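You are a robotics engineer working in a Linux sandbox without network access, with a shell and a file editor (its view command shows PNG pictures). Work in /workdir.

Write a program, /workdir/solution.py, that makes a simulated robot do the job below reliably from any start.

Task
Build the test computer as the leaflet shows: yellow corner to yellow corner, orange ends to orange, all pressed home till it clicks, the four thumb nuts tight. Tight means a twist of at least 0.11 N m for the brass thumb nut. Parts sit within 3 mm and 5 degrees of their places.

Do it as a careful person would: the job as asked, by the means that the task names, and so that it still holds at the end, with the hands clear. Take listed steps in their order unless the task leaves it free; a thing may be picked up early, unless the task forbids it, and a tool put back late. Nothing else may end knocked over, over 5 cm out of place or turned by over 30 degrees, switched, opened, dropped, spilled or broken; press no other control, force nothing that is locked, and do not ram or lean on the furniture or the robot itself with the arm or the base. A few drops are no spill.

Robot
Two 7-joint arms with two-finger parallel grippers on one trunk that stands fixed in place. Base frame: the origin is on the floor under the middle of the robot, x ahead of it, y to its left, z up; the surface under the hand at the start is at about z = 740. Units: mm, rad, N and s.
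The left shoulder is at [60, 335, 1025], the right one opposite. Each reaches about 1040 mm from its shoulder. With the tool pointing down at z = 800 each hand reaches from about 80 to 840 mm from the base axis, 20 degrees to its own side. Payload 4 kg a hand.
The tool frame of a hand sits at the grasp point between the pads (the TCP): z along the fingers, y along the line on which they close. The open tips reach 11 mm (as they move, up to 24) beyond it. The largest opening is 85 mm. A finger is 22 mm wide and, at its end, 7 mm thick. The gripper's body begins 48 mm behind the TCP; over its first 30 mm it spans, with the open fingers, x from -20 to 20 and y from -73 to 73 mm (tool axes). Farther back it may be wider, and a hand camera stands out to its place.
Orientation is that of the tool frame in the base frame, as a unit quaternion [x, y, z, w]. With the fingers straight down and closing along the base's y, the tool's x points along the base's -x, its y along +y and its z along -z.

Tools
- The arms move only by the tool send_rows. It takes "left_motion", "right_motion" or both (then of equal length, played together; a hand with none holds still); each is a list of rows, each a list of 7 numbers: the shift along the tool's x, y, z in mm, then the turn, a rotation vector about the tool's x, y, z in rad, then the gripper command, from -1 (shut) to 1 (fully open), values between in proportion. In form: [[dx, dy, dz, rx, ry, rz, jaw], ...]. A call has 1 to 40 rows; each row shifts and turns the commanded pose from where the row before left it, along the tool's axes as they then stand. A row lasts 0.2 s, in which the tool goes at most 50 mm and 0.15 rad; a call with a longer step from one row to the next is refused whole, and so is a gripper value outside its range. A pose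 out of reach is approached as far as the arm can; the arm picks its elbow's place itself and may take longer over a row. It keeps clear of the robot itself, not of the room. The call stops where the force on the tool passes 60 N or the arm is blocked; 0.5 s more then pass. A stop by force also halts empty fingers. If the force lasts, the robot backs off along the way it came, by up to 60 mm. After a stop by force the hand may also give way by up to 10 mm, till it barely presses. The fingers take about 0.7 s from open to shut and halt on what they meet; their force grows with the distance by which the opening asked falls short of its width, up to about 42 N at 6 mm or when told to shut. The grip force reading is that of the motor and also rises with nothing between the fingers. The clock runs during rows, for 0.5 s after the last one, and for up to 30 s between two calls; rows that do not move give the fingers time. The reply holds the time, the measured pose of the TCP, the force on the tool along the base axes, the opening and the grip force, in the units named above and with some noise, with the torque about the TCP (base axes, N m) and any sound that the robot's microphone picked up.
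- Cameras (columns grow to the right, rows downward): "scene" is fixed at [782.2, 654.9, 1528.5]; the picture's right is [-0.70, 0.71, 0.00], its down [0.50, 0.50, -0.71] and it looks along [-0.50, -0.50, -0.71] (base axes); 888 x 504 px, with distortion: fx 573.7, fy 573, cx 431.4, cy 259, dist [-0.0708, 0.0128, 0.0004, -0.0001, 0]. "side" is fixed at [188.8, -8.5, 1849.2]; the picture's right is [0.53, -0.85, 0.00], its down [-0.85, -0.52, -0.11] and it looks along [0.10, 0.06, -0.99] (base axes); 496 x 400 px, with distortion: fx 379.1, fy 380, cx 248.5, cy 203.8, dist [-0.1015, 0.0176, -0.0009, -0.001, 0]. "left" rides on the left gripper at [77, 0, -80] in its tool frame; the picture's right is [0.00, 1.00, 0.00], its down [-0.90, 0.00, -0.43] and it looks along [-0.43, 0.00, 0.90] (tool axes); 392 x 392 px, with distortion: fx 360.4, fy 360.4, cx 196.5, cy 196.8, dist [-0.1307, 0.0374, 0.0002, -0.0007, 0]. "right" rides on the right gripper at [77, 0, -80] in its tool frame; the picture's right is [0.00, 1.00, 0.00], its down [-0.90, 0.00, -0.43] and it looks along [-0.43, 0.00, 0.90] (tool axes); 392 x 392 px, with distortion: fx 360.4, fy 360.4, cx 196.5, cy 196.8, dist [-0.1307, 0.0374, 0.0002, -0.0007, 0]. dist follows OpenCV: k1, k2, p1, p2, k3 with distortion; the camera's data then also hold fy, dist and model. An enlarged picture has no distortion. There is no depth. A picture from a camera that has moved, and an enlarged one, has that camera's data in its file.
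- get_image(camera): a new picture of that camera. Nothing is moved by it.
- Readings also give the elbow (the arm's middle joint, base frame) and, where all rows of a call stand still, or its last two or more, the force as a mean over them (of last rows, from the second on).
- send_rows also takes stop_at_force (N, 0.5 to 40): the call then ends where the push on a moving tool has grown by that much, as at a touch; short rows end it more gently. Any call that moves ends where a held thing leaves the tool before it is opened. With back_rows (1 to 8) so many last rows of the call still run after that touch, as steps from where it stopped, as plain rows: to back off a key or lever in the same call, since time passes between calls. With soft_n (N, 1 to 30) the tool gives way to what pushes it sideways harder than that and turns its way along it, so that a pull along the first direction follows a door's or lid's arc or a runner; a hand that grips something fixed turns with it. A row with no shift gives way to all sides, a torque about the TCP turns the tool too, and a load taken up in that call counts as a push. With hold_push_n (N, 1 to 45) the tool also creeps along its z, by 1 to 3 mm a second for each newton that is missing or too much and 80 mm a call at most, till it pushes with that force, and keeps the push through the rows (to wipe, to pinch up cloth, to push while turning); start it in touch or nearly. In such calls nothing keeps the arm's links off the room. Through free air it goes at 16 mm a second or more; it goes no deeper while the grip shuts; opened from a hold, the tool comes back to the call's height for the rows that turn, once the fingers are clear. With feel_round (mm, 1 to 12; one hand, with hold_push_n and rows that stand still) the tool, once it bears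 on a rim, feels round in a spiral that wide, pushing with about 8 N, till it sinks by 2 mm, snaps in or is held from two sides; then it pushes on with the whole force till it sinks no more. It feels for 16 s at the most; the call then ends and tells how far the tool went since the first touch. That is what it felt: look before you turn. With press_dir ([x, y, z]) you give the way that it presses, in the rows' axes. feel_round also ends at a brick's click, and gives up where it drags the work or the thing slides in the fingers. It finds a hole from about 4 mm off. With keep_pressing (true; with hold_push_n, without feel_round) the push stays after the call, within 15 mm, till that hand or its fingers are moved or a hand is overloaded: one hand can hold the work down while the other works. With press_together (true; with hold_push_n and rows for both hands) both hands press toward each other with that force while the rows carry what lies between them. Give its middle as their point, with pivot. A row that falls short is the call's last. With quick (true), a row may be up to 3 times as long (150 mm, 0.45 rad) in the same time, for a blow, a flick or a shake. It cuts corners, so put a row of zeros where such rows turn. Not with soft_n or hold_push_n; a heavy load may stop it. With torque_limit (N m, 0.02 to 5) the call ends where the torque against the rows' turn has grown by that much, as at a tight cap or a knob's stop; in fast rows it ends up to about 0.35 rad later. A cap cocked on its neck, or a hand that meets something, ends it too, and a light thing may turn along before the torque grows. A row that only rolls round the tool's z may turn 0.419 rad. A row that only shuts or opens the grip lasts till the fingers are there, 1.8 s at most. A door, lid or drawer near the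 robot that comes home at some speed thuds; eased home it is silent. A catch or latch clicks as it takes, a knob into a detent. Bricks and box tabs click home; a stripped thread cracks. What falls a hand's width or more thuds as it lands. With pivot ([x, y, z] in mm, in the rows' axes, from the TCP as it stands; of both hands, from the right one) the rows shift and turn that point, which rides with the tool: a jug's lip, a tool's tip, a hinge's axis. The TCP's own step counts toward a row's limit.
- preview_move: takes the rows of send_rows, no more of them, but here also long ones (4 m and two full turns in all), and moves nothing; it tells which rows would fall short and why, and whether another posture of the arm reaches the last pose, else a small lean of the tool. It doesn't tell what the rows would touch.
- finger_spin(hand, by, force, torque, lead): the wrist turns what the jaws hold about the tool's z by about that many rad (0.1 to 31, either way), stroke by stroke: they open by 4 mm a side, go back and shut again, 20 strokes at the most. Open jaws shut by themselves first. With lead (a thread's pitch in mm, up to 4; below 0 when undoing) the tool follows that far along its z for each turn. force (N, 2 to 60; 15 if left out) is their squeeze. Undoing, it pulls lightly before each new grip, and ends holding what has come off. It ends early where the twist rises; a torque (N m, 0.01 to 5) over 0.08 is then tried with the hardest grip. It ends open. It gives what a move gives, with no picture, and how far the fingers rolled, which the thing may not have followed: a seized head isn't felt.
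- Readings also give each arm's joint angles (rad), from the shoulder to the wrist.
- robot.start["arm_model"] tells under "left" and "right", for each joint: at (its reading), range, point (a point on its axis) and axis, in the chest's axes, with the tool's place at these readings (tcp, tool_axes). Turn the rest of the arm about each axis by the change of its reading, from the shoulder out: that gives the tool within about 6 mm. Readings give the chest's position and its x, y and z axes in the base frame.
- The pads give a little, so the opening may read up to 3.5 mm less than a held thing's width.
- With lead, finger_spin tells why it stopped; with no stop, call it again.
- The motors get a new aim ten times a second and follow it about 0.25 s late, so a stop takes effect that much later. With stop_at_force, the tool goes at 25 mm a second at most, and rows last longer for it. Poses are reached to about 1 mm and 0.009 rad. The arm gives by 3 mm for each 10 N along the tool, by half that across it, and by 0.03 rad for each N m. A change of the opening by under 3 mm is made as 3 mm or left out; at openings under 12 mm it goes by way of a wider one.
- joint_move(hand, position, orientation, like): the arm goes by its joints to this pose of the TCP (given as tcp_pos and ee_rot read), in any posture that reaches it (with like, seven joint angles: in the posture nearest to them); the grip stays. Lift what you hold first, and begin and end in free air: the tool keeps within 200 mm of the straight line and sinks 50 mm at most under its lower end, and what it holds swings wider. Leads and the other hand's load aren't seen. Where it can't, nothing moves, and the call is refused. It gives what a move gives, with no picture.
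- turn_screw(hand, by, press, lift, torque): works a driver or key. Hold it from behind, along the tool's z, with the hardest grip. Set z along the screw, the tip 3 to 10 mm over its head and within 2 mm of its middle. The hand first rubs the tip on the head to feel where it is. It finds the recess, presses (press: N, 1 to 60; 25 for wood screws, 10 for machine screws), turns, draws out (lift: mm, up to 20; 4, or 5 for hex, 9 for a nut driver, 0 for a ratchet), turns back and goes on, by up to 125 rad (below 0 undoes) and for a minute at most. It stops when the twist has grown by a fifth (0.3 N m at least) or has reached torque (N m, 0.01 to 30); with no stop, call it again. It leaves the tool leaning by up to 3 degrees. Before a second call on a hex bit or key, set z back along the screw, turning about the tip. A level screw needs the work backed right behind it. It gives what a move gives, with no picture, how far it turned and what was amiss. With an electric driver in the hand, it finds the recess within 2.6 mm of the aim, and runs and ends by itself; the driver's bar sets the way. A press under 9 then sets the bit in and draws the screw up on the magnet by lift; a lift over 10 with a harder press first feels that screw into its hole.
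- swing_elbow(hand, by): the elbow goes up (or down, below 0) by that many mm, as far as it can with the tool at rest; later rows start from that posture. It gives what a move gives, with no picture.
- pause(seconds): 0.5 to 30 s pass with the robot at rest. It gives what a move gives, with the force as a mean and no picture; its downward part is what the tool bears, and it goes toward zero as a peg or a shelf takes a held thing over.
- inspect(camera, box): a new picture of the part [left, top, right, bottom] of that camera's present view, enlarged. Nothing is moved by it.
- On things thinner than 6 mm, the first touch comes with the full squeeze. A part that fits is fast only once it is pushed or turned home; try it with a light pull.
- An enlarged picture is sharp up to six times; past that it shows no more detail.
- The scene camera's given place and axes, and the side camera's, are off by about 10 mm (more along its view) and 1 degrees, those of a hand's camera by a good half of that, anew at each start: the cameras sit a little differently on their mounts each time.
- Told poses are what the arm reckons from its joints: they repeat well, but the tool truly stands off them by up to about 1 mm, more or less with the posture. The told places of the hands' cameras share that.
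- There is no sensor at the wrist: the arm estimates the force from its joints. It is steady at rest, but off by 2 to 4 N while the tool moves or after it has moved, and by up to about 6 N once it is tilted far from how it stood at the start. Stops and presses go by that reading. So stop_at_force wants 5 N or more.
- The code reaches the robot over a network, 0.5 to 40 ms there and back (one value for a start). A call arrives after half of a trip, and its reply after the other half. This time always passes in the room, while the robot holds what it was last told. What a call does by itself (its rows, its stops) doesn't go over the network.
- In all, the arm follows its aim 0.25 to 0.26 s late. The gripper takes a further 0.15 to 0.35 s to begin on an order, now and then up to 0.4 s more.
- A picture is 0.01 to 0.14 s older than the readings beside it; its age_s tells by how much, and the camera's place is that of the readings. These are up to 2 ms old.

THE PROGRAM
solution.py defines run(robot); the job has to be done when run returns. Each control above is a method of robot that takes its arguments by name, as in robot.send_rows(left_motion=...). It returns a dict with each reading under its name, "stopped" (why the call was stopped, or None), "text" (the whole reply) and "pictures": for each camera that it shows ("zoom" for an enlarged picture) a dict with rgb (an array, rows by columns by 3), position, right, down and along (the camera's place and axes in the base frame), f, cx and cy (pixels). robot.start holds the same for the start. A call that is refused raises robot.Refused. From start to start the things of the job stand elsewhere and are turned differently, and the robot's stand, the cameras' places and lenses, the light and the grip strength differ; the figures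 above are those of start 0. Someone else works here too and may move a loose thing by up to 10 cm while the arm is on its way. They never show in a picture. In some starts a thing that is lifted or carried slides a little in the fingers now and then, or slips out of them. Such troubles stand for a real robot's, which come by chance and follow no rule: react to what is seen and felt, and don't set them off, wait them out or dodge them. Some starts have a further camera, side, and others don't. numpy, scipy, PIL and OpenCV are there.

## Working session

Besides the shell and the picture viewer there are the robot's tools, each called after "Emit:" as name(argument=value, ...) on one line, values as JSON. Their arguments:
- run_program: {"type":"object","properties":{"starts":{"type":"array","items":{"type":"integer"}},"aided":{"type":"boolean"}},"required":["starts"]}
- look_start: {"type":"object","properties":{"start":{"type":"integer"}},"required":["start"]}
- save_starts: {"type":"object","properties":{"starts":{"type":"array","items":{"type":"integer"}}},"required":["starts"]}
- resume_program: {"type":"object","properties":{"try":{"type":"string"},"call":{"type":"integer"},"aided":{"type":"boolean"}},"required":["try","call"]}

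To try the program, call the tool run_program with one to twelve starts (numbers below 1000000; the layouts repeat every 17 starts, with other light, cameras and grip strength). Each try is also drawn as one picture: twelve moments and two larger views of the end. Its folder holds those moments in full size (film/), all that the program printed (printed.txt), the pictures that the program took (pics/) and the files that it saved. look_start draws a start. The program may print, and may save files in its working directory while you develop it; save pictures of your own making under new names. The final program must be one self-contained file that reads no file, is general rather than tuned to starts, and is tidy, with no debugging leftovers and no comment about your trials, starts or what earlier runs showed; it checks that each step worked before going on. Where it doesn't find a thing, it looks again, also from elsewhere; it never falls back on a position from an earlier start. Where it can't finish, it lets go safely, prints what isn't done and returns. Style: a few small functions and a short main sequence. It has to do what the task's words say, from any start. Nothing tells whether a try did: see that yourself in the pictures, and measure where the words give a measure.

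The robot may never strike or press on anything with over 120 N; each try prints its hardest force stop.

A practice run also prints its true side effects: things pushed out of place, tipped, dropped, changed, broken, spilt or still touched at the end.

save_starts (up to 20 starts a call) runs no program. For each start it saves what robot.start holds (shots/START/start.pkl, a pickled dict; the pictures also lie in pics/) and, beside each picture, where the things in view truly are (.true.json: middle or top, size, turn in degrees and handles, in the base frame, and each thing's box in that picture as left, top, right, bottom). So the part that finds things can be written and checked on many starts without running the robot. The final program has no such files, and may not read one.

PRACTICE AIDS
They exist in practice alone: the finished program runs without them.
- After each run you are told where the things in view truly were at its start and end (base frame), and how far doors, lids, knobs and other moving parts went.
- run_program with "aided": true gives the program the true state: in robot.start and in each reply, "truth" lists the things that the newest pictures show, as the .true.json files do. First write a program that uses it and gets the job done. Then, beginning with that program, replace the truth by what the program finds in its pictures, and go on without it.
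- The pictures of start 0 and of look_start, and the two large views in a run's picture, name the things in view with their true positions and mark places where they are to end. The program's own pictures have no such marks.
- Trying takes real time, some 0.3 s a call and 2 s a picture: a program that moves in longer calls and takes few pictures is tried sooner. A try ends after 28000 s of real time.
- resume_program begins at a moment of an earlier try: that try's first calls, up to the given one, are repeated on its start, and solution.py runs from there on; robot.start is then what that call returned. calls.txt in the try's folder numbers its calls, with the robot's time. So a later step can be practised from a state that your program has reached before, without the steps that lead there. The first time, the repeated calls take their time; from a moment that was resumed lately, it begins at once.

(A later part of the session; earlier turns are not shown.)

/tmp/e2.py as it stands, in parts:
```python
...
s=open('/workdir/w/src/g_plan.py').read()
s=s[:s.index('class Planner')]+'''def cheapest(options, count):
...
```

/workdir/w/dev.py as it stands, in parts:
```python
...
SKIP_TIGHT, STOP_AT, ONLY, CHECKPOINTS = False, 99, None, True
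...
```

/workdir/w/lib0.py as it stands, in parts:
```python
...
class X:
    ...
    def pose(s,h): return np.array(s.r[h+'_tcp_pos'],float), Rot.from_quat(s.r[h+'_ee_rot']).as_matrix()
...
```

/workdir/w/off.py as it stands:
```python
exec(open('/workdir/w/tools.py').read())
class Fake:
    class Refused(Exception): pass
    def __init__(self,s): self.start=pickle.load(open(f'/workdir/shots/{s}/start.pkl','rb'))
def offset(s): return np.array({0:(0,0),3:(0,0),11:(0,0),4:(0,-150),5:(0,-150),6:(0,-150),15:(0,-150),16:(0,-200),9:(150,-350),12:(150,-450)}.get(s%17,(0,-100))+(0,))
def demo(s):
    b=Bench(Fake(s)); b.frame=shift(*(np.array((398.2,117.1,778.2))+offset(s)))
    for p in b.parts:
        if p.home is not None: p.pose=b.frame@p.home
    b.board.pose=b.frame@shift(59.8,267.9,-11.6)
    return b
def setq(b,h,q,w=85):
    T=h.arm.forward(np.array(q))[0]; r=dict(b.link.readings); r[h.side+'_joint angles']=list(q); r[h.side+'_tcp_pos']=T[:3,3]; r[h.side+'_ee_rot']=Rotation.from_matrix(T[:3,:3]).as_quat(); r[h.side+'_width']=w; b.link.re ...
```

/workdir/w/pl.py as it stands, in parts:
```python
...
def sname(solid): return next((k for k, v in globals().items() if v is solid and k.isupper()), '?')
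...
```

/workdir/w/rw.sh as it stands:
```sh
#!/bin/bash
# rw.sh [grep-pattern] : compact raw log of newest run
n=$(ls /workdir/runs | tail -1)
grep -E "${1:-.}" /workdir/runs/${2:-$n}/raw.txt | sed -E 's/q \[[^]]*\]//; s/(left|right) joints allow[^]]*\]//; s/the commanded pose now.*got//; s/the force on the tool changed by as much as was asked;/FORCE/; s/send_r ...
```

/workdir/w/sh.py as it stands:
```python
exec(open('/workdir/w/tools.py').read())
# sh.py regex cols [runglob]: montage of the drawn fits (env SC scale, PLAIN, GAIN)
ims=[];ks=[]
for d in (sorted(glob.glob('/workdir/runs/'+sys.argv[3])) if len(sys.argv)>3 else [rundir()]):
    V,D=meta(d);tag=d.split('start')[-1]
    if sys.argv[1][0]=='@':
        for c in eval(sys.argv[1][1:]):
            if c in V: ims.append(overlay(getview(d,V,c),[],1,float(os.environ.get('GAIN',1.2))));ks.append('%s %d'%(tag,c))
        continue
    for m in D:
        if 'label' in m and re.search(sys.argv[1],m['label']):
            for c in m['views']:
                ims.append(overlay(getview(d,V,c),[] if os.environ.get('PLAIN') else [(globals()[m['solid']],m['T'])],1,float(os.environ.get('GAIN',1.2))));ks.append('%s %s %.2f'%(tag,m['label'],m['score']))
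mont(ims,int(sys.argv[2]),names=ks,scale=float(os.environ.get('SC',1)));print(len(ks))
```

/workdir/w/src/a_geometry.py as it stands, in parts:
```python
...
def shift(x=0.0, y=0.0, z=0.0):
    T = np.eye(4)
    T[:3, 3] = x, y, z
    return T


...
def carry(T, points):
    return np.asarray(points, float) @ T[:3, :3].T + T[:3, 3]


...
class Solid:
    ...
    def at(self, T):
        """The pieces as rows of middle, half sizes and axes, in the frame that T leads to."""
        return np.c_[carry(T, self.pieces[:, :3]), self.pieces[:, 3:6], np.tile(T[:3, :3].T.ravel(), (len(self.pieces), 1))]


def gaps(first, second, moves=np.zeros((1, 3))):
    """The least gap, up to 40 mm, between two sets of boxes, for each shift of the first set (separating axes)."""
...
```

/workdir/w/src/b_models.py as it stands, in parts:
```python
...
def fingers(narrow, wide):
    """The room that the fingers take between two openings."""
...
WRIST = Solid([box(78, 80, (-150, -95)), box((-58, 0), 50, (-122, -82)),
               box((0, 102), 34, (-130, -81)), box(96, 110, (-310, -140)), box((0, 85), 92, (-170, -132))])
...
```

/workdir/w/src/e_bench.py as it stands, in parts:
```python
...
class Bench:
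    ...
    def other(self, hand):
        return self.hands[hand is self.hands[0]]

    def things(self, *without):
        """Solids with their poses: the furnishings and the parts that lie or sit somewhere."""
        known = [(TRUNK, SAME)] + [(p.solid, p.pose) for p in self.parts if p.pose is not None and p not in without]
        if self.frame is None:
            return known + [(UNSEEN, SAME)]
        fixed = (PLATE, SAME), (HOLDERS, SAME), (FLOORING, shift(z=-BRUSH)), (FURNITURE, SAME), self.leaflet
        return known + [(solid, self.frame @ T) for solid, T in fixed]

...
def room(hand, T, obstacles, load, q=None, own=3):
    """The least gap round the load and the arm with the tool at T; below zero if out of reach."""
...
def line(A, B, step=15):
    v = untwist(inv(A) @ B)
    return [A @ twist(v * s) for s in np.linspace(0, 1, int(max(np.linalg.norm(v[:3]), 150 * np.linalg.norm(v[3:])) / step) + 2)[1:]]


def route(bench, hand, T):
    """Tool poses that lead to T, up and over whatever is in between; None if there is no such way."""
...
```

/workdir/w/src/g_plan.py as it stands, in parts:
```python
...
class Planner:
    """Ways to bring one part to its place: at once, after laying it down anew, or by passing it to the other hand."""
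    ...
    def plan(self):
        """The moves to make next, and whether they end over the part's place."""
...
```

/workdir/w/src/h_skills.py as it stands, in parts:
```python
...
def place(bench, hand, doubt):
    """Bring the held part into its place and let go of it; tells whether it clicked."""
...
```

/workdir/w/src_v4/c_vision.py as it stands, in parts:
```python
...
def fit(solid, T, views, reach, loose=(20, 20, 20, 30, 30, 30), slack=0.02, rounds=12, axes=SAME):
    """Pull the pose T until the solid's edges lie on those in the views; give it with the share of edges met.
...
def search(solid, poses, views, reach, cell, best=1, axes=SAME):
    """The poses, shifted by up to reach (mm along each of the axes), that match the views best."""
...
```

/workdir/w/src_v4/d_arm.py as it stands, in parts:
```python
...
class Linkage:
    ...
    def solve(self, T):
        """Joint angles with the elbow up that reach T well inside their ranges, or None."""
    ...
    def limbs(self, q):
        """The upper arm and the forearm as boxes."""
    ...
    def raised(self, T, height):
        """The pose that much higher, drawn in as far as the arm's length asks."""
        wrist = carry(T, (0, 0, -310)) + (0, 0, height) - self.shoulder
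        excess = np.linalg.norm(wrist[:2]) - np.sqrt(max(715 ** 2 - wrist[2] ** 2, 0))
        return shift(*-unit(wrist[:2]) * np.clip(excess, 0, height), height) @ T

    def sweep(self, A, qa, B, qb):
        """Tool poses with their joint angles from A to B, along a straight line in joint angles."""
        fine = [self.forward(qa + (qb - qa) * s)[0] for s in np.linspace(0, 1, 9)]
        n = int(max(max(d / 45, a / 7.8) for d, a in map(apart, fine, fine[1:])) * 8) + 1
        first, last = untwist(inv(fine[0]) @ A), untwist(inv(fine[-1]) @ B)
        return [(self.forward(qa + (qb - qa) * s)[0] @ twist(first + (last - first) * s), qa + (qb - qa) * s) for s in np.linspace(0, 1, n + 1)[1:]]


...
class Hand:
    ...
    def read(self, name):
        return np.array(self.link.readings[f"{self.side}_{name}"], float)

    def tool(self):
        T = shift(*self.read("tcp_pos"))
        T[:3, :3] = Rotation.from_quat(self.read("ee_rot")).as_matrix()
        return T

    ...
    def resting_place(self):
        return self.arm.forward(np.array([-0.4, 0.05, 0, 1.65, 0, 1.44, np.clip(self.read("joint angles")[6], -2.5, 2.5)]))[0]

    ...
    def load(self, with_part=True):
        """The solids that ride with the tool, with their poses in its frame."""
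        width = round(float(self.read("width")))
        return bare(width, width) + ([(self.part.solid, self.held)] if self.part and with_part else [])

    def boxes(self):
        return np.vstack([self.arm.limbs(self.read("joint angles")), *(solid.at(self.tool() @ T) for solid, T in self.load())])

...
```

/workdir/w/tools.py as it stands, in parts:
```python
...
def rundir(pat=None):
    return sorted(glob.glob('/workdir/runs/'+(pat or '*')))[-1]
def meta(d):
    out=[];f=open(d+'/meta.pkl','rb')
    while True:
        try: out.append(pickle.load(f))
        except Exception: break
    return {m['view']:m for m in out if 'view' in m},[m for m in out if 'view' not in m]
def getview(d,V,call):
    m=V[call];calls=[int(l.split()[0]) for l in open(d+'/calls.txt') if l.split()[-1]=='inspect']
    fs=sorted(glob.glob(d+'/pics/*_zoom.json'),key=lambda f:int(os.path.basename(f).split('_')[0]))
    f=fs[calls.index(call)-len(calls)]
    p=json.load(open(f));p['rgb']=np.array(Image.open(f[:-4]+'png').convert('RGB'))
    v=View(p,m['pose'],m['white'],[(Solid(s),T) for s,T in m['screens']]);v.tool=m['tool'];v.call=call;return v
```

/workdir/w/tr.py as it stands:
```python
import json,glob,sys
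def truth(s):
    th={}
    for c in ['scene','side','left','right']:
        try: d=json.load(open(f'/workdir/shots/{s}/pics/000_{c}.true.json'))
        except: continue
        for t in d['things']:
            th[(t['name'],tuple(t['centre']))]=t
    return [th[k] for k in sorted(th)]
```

View /workdir/w/a.png

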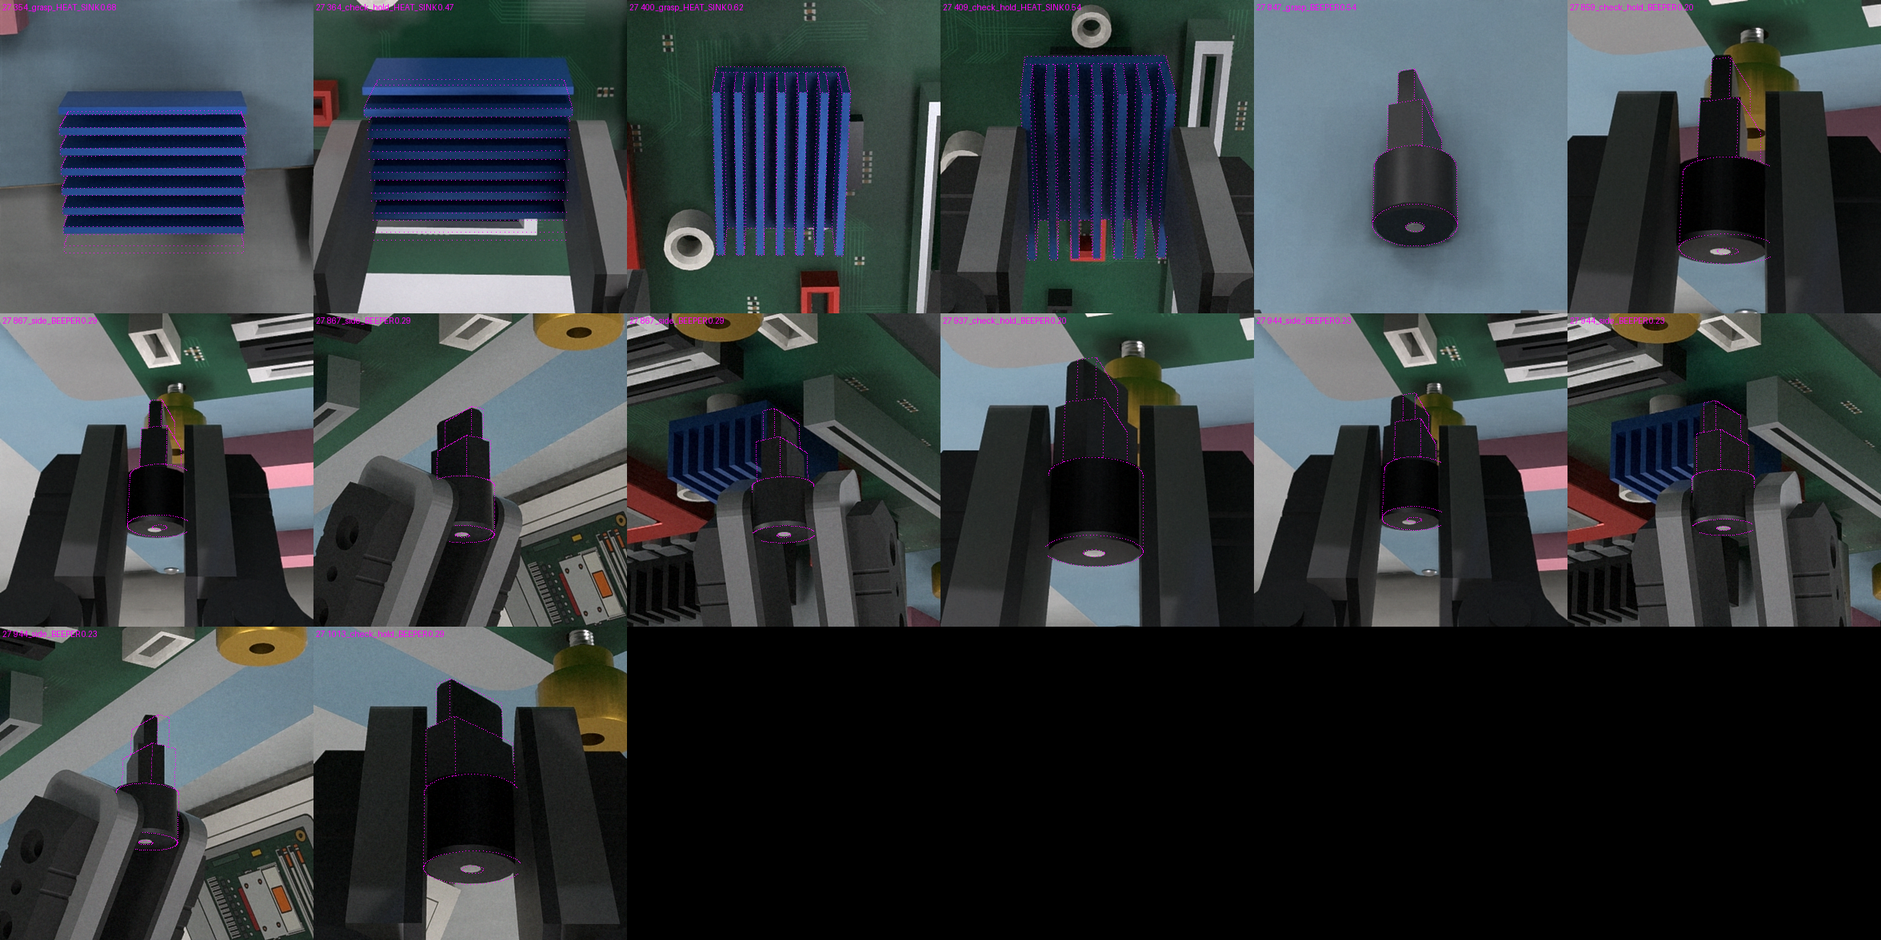

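```bash
cd /workdir; SC=1 python3 w/sh.py '(1070|1080|1081|1101|1110|1111|1204|1214|1277|1278|1307|1308)_' 4; W=220 w/rw.sh '^\[(110[0-9]|1110|1111|107[0-9]|120[5-9]|121[0-9]|122[01]) ' | cut -c1-130
```

```text
12
[1071 1637.9] r 3  [444.7, -340.1, 838.9] F [-0.3, -0.7, 0.6] M [0.02, -0.08, 0.07] w 19.6 0.1   stops so far: 1, the hardest at 6
[1072 1638.8] r 2  [443.2, -339.7, 838.1] F [-1.3, -1.3, 0.0] M [0.26, -0.18, -0.03] w 19.6 0.2   stops so far: 1, the hardest at 
[1073 1639.7] r 2  [444.5, -339.8, 837.9] F [-0.9, -1.2, 0.0] M [0.14, -0.17, -0.07] w 19.6 0.0   stops so far: 1, the hardest at 
[1074 1642.6] r 12 {'stop_at_force': 9} [444.4, -337.8, 802.1] F [-1.1, -0.3, 0.4] M [-0.1, -0.16, 0.08] w 19.6 0.1   stops so far
[1075 1643.8] r 1  [444.3, -338.2, 802.3] F [-1.6, -0.7, 0.5] M [0.03, -0.28, 0.01] w 6.4 40.5   stops so far: 1, the hardest at 6
[1076 1645.1] r 4 {'stop_at_force': 25} [444.8, -337.4, 812.3] F [-1.6, -0.4, -0.5] M [0.0, -0.32, 0.01] w 6.4 40.9   stops so far
[1077 1646.2] r 3  [443.6, -339.3, 848.2] F [-0.2, -0.3, -1.0] M [0.03, -0.02, -0.03] w 6.4 40.8   stops so far: 1, the hardest at
[1078 1650.4] r 18  [394.4, 80.7, 853.2] F [-0.8, -0.2, 0.2] M [0.01, -0.14, 0.08] w 6.4 41.1   stops so far: 1, the hardest at 60
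[1079 1651.1] r 1  [394.6, 80.6, 853.4] F [-0.8, -0.2, 0.2] M [0.03, -0.15, 0.09] w 6.4 40.2   stops so far: 1, the hardest at 60 
[1100 1697.3] r 1  [442.6, -388.2, 853.5] F [-1.4, -0.6, 1.2] M [0.05, -0.2, -0.05] w 20.0 0.1   stops so far: 1, the hardest at 6
[1102 1698.5] r 3  [444.2, -387.7, 841.0] F [-0.9, -0.8, 0.2] M [0.13, -0.06, -0.08] w 20.0 0.0   stops so far: 1, the hardest at 
[1103 1699.5] r 2  [444.2, -387.7, 841.0] F [-1.0, -1.0, 0.4] M [0.11, -0.13, 0.01] w 20.0 0.0   stops so far: 1, the hardest at 6
[1104 1702.6] r 13 {'stop_at_force': 9} [443.8, -385.6, 803.7] F [-1.4, 0.0, 1.0] M [0.0, -0.33, 0.01] w 20.0 0.0   stops so far: 
[1105 1703.7] r 1  [443.6, -386.1, 804.3] F [-1.6, 0.0, 0.3] M [0.05, -0.31, 0.01] w 6.0 40.8   stops so far: 1, the hardest at 60
[1106 1705.0] r 4 {'stop_at_force': 25} [443.9, -386.2, 813.9] F [-0.4, -0.4, -0.7] M [0.02, -0.12, -0.07] w 6.0 40.5   stops so f
[1107 1706.1] r 3  [443.5, -386.3, 850.6] F [-0.7, -0.8, -1.1] M [0.12, -0.1, -0.03] w 6.0 40.8   stops so far: 1, the hardest at 
[1108 1710.8] r 20  [394.2, 99.7, 856.1] F [0.5, -0.3, -0.1] M [-0.04, 0.02, 0.01] w 6.0 40.3   stops so far: 1, the hardest at 60
[1109 1711.5] r 1  [394.5, 99.6, 856.3] F [0.4, -0.3, -0.1] M [-0.05, 0.02, 0.0] w 6.0 40.4   stops so far: 1, the hardest at 60 N
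[1205 1877.7] l 3  [395.2, 107.6, 875.5] F [-0.4, 0.2, 0.2] M [-0.01, -0.09, -0.1] w 20.0 0.1   stops so far: 1, the hardest at 60
[1206 1878.6] l 2  [395.3, 107.6, 875.5] F [-0.4, 0.1, 0.4] M [0.01, -0.05, -0.16] w 20.0 0.0   stops so far: 1, the hardest at 60
[1207 1879.5] l 2  [395.1, 107.5, 875.7] F [-0.4, 0.2, -0.3] M [0.01, -0.07, -0.13] w 20.0 0.1   stops so far: 1, the hardest at 6
[1208 1882.6] l 13 {'stop_at_force': 9} [393.6, 104.3, 839.8] F [0.5, 0.3, 1.3] M [0.14, 0.09, -0.17] w 20.0 0.1   stops so far: 1
[1209 1884.0] l 1  [393.6, 104.3, 839.8] F [0.5, 0.3, 1.2] M [0.12, 0.07, -0.17] w 6.0 40.9   stops so far: 1, the hardest at 60 N
[1210 1885.3] l 4 {'stop_at_force': 25} [393.1, 104.1, 850.0] F [-0.1, 0.4, -2.5] M [0.04, 0.04, -0.34] w 6.0 40.7   stops so far:
[1211 1886.4] l 3  [393.6, 104.6, 886.0] F [-2.1, 0.5, -2.2] M [0.06, -0.28, -0.16] w 6.0 40.7   stops so far: 1, the hardest at 6
[1212 1887.3] l 2  [393.7, 98.5, 857.5] F [-0.4, -0.1, -0.9] M [0.13, -0.07, -0.2] w 6.0 40.4   stops so far: 1, the hardest at 60
[1213 1888.1] l 1  [393.7, 98.5, 857.2] F [-0.5, 0.0, -0.8] M [0.1, -0.07, -0.21] w 6.0 40.6   stops so far: 1, the hardest at 60 
[1216 1889.1] l 2  [393.1, 99.5, 853.4] F [-0.6, 0.5, -0.7] M [-0.02, -0.14, -0.11] w 6.0 40.7   stops so far: 1, the hardest at 6
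[1217 1890.0] l 2  [393.2, 99.5, 841.9] F [-0.3, 0.4, 0.0] M [0.09, -0.02, -0.11] w 6.0 40.7   stops so far: 1, the hardest at 60 
[1218 1891.0] l 2  [393.2, 99.5, 842.0] F [-0.4, 0.5, 0.0] M [0.08, -0.03, -0.11] w 6.0 40.7   stops so far: 1, the hardest at 60 
[1219 1891.9] l 2  [393.2, 99.5, 842.0] F [-0.3, 0.4, 0.0] M [0.1, -0.02, -0.11] w 6.0 40.5   stops so far: 1, the hardest at 60 N
[1220 1893.5] l 13 {'stop_at_force': 7} [393.3, 99.6, 839.5] F [-0.4, 0.9, 0.6] M [0.1, -0.05, -0.11] w 6.0 40.3   stops so far: 1
[1221 1910.6] l 2 {'hold_push_n': 30, 'feel_round': 2.5, 'press_dir': [np.float64(-7.999936000512e-06), np.float64(0.0039999680002
```

View /workdir/w/a.png

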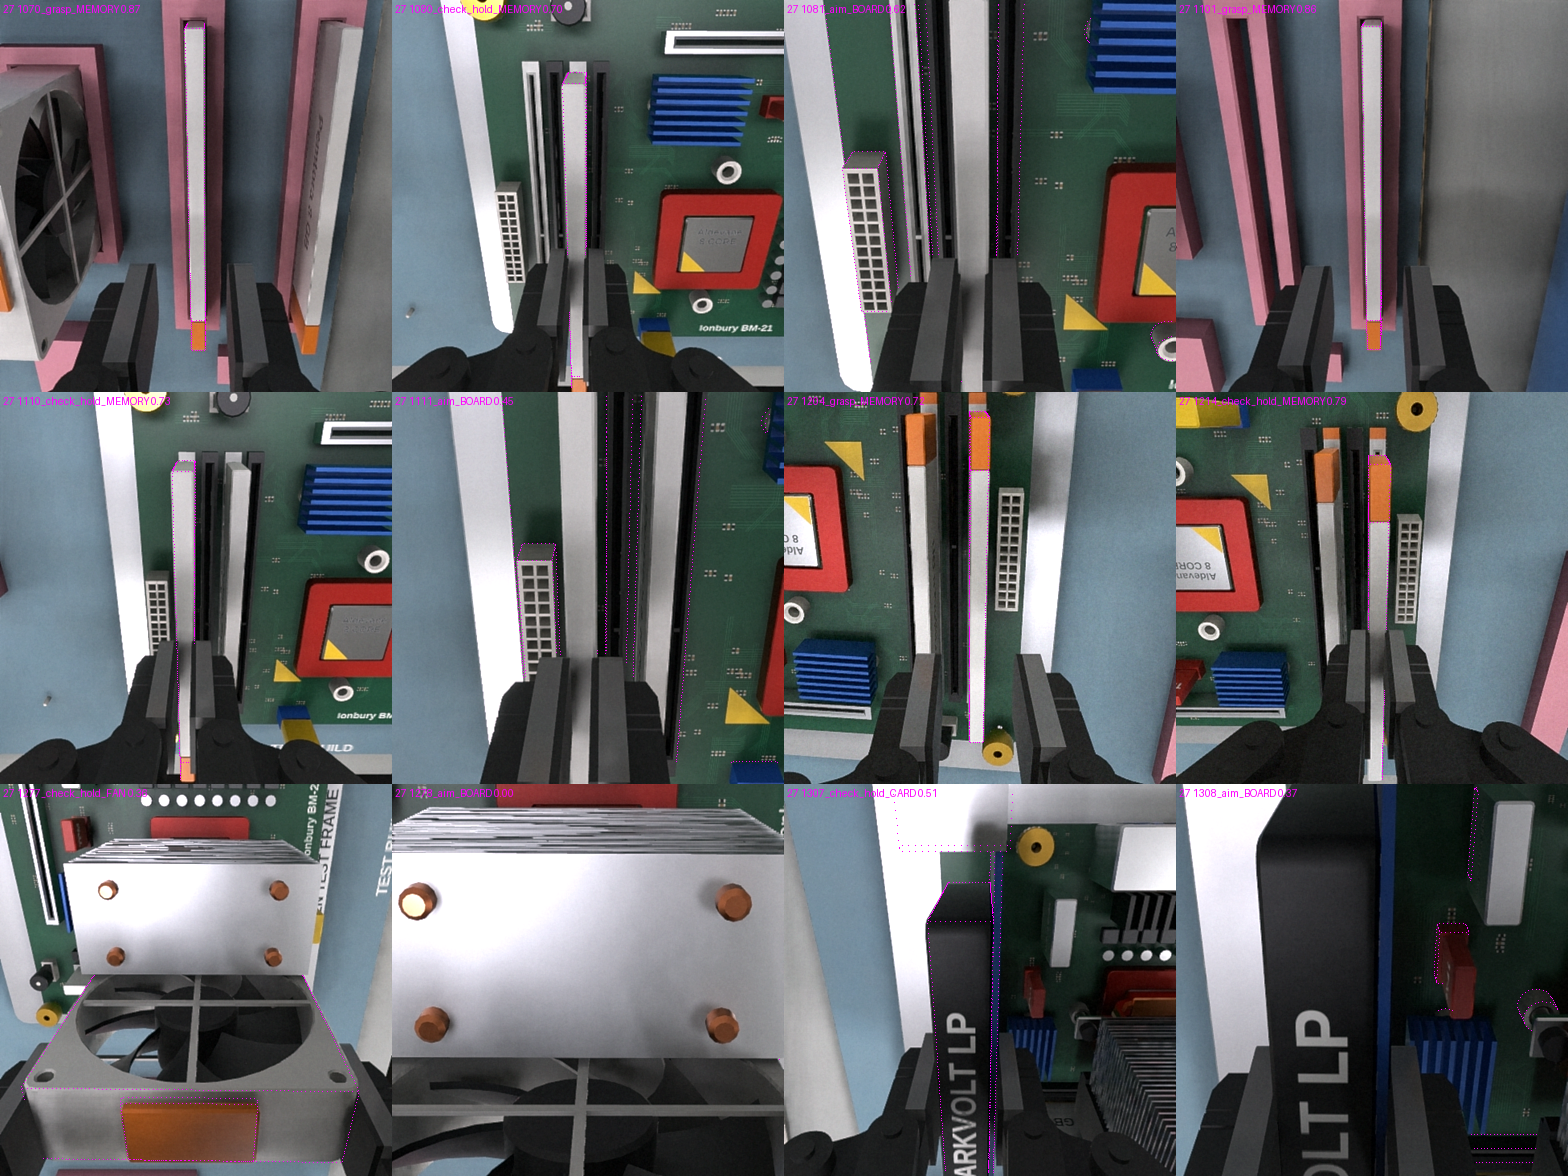

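```bash
cd /workdir; cat > w/st.py <<'EOF'
# state of a run at a call: bench with the parts from the checkpoint before, arms from raw.txt
exec(open('/workdir/w/pl.py').read())
import gzip
def state(run,call):
    d=rundir(run); s=int(d.split('start')[-1].split('_')[0])%17; b=demo(s)
    fs=[f for f in glob.glob(d+'/state_*.pkl') if int(f.split('_')[-2])<=call]
    st=pickle.load(gzip.open(max(fs,key=lambda f:int(f.split('_')[-2])),'rb'))
    b.frame=st['frame']; b.leaflet=globals()[st['leaflet'][0]],st['leaflet'][1]
    for p,x in zip(b.parts,st['parts']): vars(p).update(x)
    for h,x in zip(b.hands,st['hands']): vars(h).update(x)
    last={}
    for l in open(d+'/raw.txt'):
        m=re.match(r'\[(\d+) [\d.]+\] \w+ ([lr]) .* w ([\d.]+) [-\d.]+ q (\[[^]]*\])',l)
        if m and int(m[1])<=call: last[m[2]]=(eval(m[4]),float(m[3]))
    for h in b.hands:
        if h.side[0] in last: setq(b,h,*last[h.side[0]])
    return b
def worst(b,h,P,q,load):
    out=[(gaps(s.at(P@pl),o.at(T))[0]-6*(s is WRIST),sname(o),sname(s)) for s,pl in load for o,T in b.things()]
    out+=[(gaps(h.arm.limbs(q),o.at(T))[0]-10,sname(o),'limbs') for o,T in b.things()[1:]]
    out+=[(room(h,P,b.other(h).boxes(),load,q,0),'other arm','')]
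    return min(out)
EOF
cat > /tmp/d1.py <<'EOF'
exec(open('/workdir/w/st.py').read())
b=state('025_start27',1025); h=b.hands[0]; p=b.parts[10]
moves,_=Planner(b,p).plan(); T=p.pose@moves[0].place@shift(z=-50)
start=h.tool(); q=h.read('joint angles'); print(q,h.arm.solve(start),h.arm.solve(T),moves[0].hand.side)
for name,T in (('goal',T),('rest',h.resting_place())):
  print(name,route(b,h,T) is not None)
  for level in min(start[2, 3], T[2, 3]) + np.arange(0, 360, 40):
    A, B = (h.arm.raised(P, max(level - P[2, 3], 0)) for P in (start, T))
    qa, qb = q if level <= start[2, 3] else h.arm.solve(A), h.arm.solve(B)
    if qa is None or qb is None: print(level,qa,qb); continue
    print(round(level),min(worst(b,h,P,qq,h.load()) for P,qq in h.arm.sweep(A,qa,B,qb)),min(worst(b,h,P,qa,h.load()) for P in line(start,A)),min(worst(b,h,P,qb,h.load()) for P in line(B,T)))
EOF
python3 /tmp/d1.py
```

```text
[ 0.6   0.81 -0.6   1.65  1.02  1.29  0.66] [0.97 0.72 0.   1.67 0.67 1.02 0.92] [ 1.25  1.    0.    0.88 -0.06  1.1   0.35] left
goal False
853 (np.float64(-11.992075883482807), 'BOARD', '?') (np.float64(30.0), 'BEEPER', 'limbs') (np.float64(22.760999283514764), 'other arm', '')
893 (np.float64(8.057701688683515), 'COOLER', '?') (np.float64(30.0), 'BEEPER', 'limbs') (np.float64(25.142241307500896), 'other arm', '')
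933 (np.float64(16.75737484851375), 'other arm', '') (np.float64(30.0), 'BEEPER', 'limbs') (np.float64(24.796841438464043), 'other arm', '')
973 (np.float64(12.91359179461611), 'other arm', '') (np.float64(30.0), 'BEEPER', 'limbs') (np.float64(20.779332151739297), 'other arm', '')
1013 (np.float64(-7.353094490365237), 'other arm', '') (np.float64(30.0), 'BEEPER', 'limbs') (np.float64(-7.353094490365237), 'other arm', '')
1053 (np.float64(-22.702994483820703), 'other arm', '') (np.float64(30.0), 'BEEPER', 'limbs') (np.float64(-22.702994483820703), 'other arm', '')
1093 (np.float64(-13.051259407164991), 'other arm', '') (np.float64(30.0), 'BEEPER', 'limbs') (np.float64(-13.051259407164991), 'other arm', '')
1133 (np.float64(0.44202787040097746), 'other arm', '') (np.float64(30.0), 'BEEPER', 'limbs') (np.float64(0.44202787040097746), 'other arm', '')
1173 (np.float64(20.058674806771705), 'other arm', '') (np.float64(30.0), 'BEEPER', 'limbs') (np.float64(20.058674806771705), 'other arm', '')
rest True
853 (np.float64(30.0), 'BEEPER', 'limbs') (np.float64(30.0), 'BEEPER', 'limbs') (np.float64(30.0), 'BEEPER', 'limbs')
893 (np.float64(30.0), 'BEEPER', 'limbs') (np.float64(30.0), 'BEEPER', 'limbs') (np.float64(30.0), 'BEEPER', 'limbs')
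933 (np.float64(30.0), 'BEEPER', 'limbs') (np.float64(30.0), 'BEEPER', 'limbs') (np.float64(30.0), 'BEEPER', 'limbs')
973 (np.float64(30.0), 'BEEPER', 'limbs') (np.float64(30.0), 'BEEPER', 'limbs') (np.float64(30.0), 'BEEPER', 'limbs')
1013 (np.float64(30.0), 'BEEPER', 'limbs') (np.float64(30.0), 'BEEPER', 'limbs') (np.float64(30.0), 'BEEPER', 'limbs')
1053 (np.float64(30.0), 'BEEPER', 'limbs') (np.float64(30.0), 'BEEPER', 'limbs') (np.float64(30.0), 'BEEPER', 'limbs')
1093 (np.float64(30.0), 'BEEPER', 'limbs') (np.float64(30.0), 'BEEPER', 'limbs') (np.float64(30.0), 'BEEPER', 'limbs')
1133 (np.float64(30.0), 'BEEPER', 'limbs') (np.float64(30.0), 'BEEPER', 'limbs') (np.float64(30.0), 'BEEPER', 'limbs')
1173 (np.float64(30.0), 'BEEPER', 'limbs') (np.float64(30.0), 'BEEPER', 'limbs') (np.float64(30.0), 'BEEPER', 'limbs')
```

```bash
cd /workdir
cat > w/t21.py <<'EOF'
# refit regression: t21.py run regex
exec(open('/workdir/w/tools.py').read())
d=rundir(sys.argv[1]); V,D=meta(d)
for m in D:
    if 'label' in m and re.search(sys.argv[2],m['label']) and 'T0' in m:
        vs=[getview(d,V,c) for c in m['views']]; s=globals()[m['solid']]; out=[]
        for g in (0,1):
            for v in vs:
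                im=v.smooth if not g else 22*np.sqrt(v.smooth+4)
                v.slopes=[cv2.Sobel(im,-1,*dd,scale=1/8) for dd in ((1,0),(0,1))]
            T,sc=fit(s,m['T'],vs,0.5,(2,2,0.05,1,1,1),axes=vs[0].tool)
            out.append('%.2f %s'%(sc,np.round((carry(T,s.middle)-carry(m['T'],s.middle))@vs[0].tool[:3,:3],2)[:2]))
        print(m['label'],'%.2f'%m['score'],*out,sep=' | ')
EOF
python3 w/t21.py 025_start27 '(grasp|hold|aim)_' | awk 'NR%2==0 || /BEEPER|CARD|FAN/'
```

```text
210_check_hold_BOARD | 0.60 | 0.60 [-0.  0.] | 0.63 [0.   0.02]
240_check_hold_NUT | 0.46 | 0.46 [-0.02  0.  ] | 0.55 [-0.01 -0.  ]
250_grasp_NUT | 0.60 | 0.60 [-0.   -0.01] | 0.64 [-0.02 -0.  ]
259_aim_STUD | 0.49 | 0.49 [0.08 0.  ] | 0.52 [ 0.1  -0.01]
280_check_hold_NUT | 0.53 | 0.54 [0.03 0.  ] | 0.61 [0.04 0.03]
295_grasp_PROCESSOR | 0.54 | 0.54 [-0.01 -0.  ] | 0.57 [-0.02 -0.  ]
307_aim_BOARD | 0.41 | 0.44 [-0.09 -0.19] | 0.50 [-0.05 -0.19]
335_check_hold_FRAME | 0.63 | 0.63 [0.01 0.05] | 0.66 [-0.01 -0.01]
354_grasp_HEAT_SINK | 0.68 | 0.68 [-0.02  0.  ] | 0.73 [-0.06 -0.01]
365_aim_BOARD | 0.61 | 0.65 [ 0.43 -0.05] | 0.68 [ 0.41 -0.12]
409_check_hold_HEAT_SINK | 0.54 | 0.54 [ 0.   -0.01] | 0.64 [ 0.02 -0.03]
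423_grasp_WIRELESS | 0.47 | 0.47 [-0.02 -0.03] | 0.50 [ 0.02 -0.02]
762_check_hold_WIRELESS | 0.42 | 0.50 [-0.01 -0.04] | 0.52 [-0.04 -0.03]
777_grasp_SECURITY | 0.54 | 0.55 [-0.   -0.01] | 0.57 [-0.01  0.01]
788_aim_BOARD | 0.64 | 0.65 [-0.1   0.06] | 0.69 [-0.07  0.06]
800_grasp_BEEPER | 0.55 | 0.56 [-0.01 -0.  ] | 0.61 [-0.02 -0.  ]
847_grasp_BEEPER | 0.54 | 0.54 [-0.01  0.  ] | 0.59 [-0.01  0.01]
859_check_hold_BEEPER | 0.20 | 0.22 [-0.02  0.07] | 0.27 [-0.01  0.1 ]
868_aim_BOARD | 0.45 | 0.50 [0.22 0.29] | 0.52 [0.19 0.29]
879_check_hold_BEEPER | 0.20 | 0.23 [-0.08 -0.17] | 0.26 [-0.05 -0.07]
926_grasp_BEEPER | 0.53 | 0.54 [-0.02  0.01] | 0.59 [-0.02  0.01]
937_check_hold_BEEPER | 0.20 | 0.25 [ 0.   -0.19] | 0.31 [ 0.03 -0.2 ]
948_check_hold_BEEPER | 0.20 | 0.20 [ 0.02 -0.08] | 0.24 [ 0.05 -0.08]
959_check_hold_BEEPER | 0.20 | 0.21 [ 0.01 -0.16] | 0.26 [ 0.04 -0.16]
1002_grasp_BEEPER | 0.39 | 0.40 [0.02 0.  ] | 0.44 [0.01 0.01]
1013_check_hold_BEEPER | 0.29 | 0.30 [0.   0.03] | 0.36 [0.03 0.02]
1014_aim_BOARD | 0.75 | 0.76 [ 0.09 -0.16] | 0.82 [ 0.1  -0.18]
1055_check_hold_BOOT_STICK | 0.45 | 0.46 [0.   0.03] | 0.57 [-0.02  0.04]
1070_grasp_MEMORY | 0.87 | 0.87 [ 0.   -0.01] | 0.85 [0.04 0.05]
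1081_aim_BOARD | 0.62 | 0.67 [0.23 0.18] | 0.72 [0.18 0.18]
1110_check_hold_MEMORY | 0.73 | 0.73 [0.07 0.01] | 0.70 [0.22 0.12]
1136_grasp_MEMORY | 0.52 | 0.53 [ 0.21 -0.05] | 0.49 [ 0.28 -0.03]
1204_grasp_MEMORY | 0.72 | 0.72 [-0.01 -0.02] | 0.64 [ 0.06 -0.24]
1215_aim_BOARD | 0.59 | 0.58 [ 0.01 -0.04] | 0.65 [ 0.03 -0.04]
1245_check_hold_COOLER | 0.47 | 0.47 [-0.05  0.06] | 0.51 [0.01 0.02]
1267_grasp_FAN | 0.50 | 0.51 [ 0.07 -0.04] | 0.50 [0.08 0.03]
1277_check_hold_FAN | 0.36 | 0.36 [0.08 0.01] | 0.38 [-0.04  0.02]
1278_aim_BOARD | 0.00 | 0.00 [0. 0.] | 0.00 [0. 0.]
1297_grasp_CARD | 0.56 | 0.57 [-0.04  0.11] | 0.62 [-0.    0.14]
1307_check_hold_CARD | 0.51 | 0.51 [0.18 0.09] | 0.57 [-0.01  0.04]
1337_grasp_NUT | 0.68 | 0.70 [ 0.01 -0.03] | 0.72 [ 0.   -0.02]
1348_aim_STUD | 0.48 | 0.48 [-0. -0.] | 0.51 [0.01 0.02]
```

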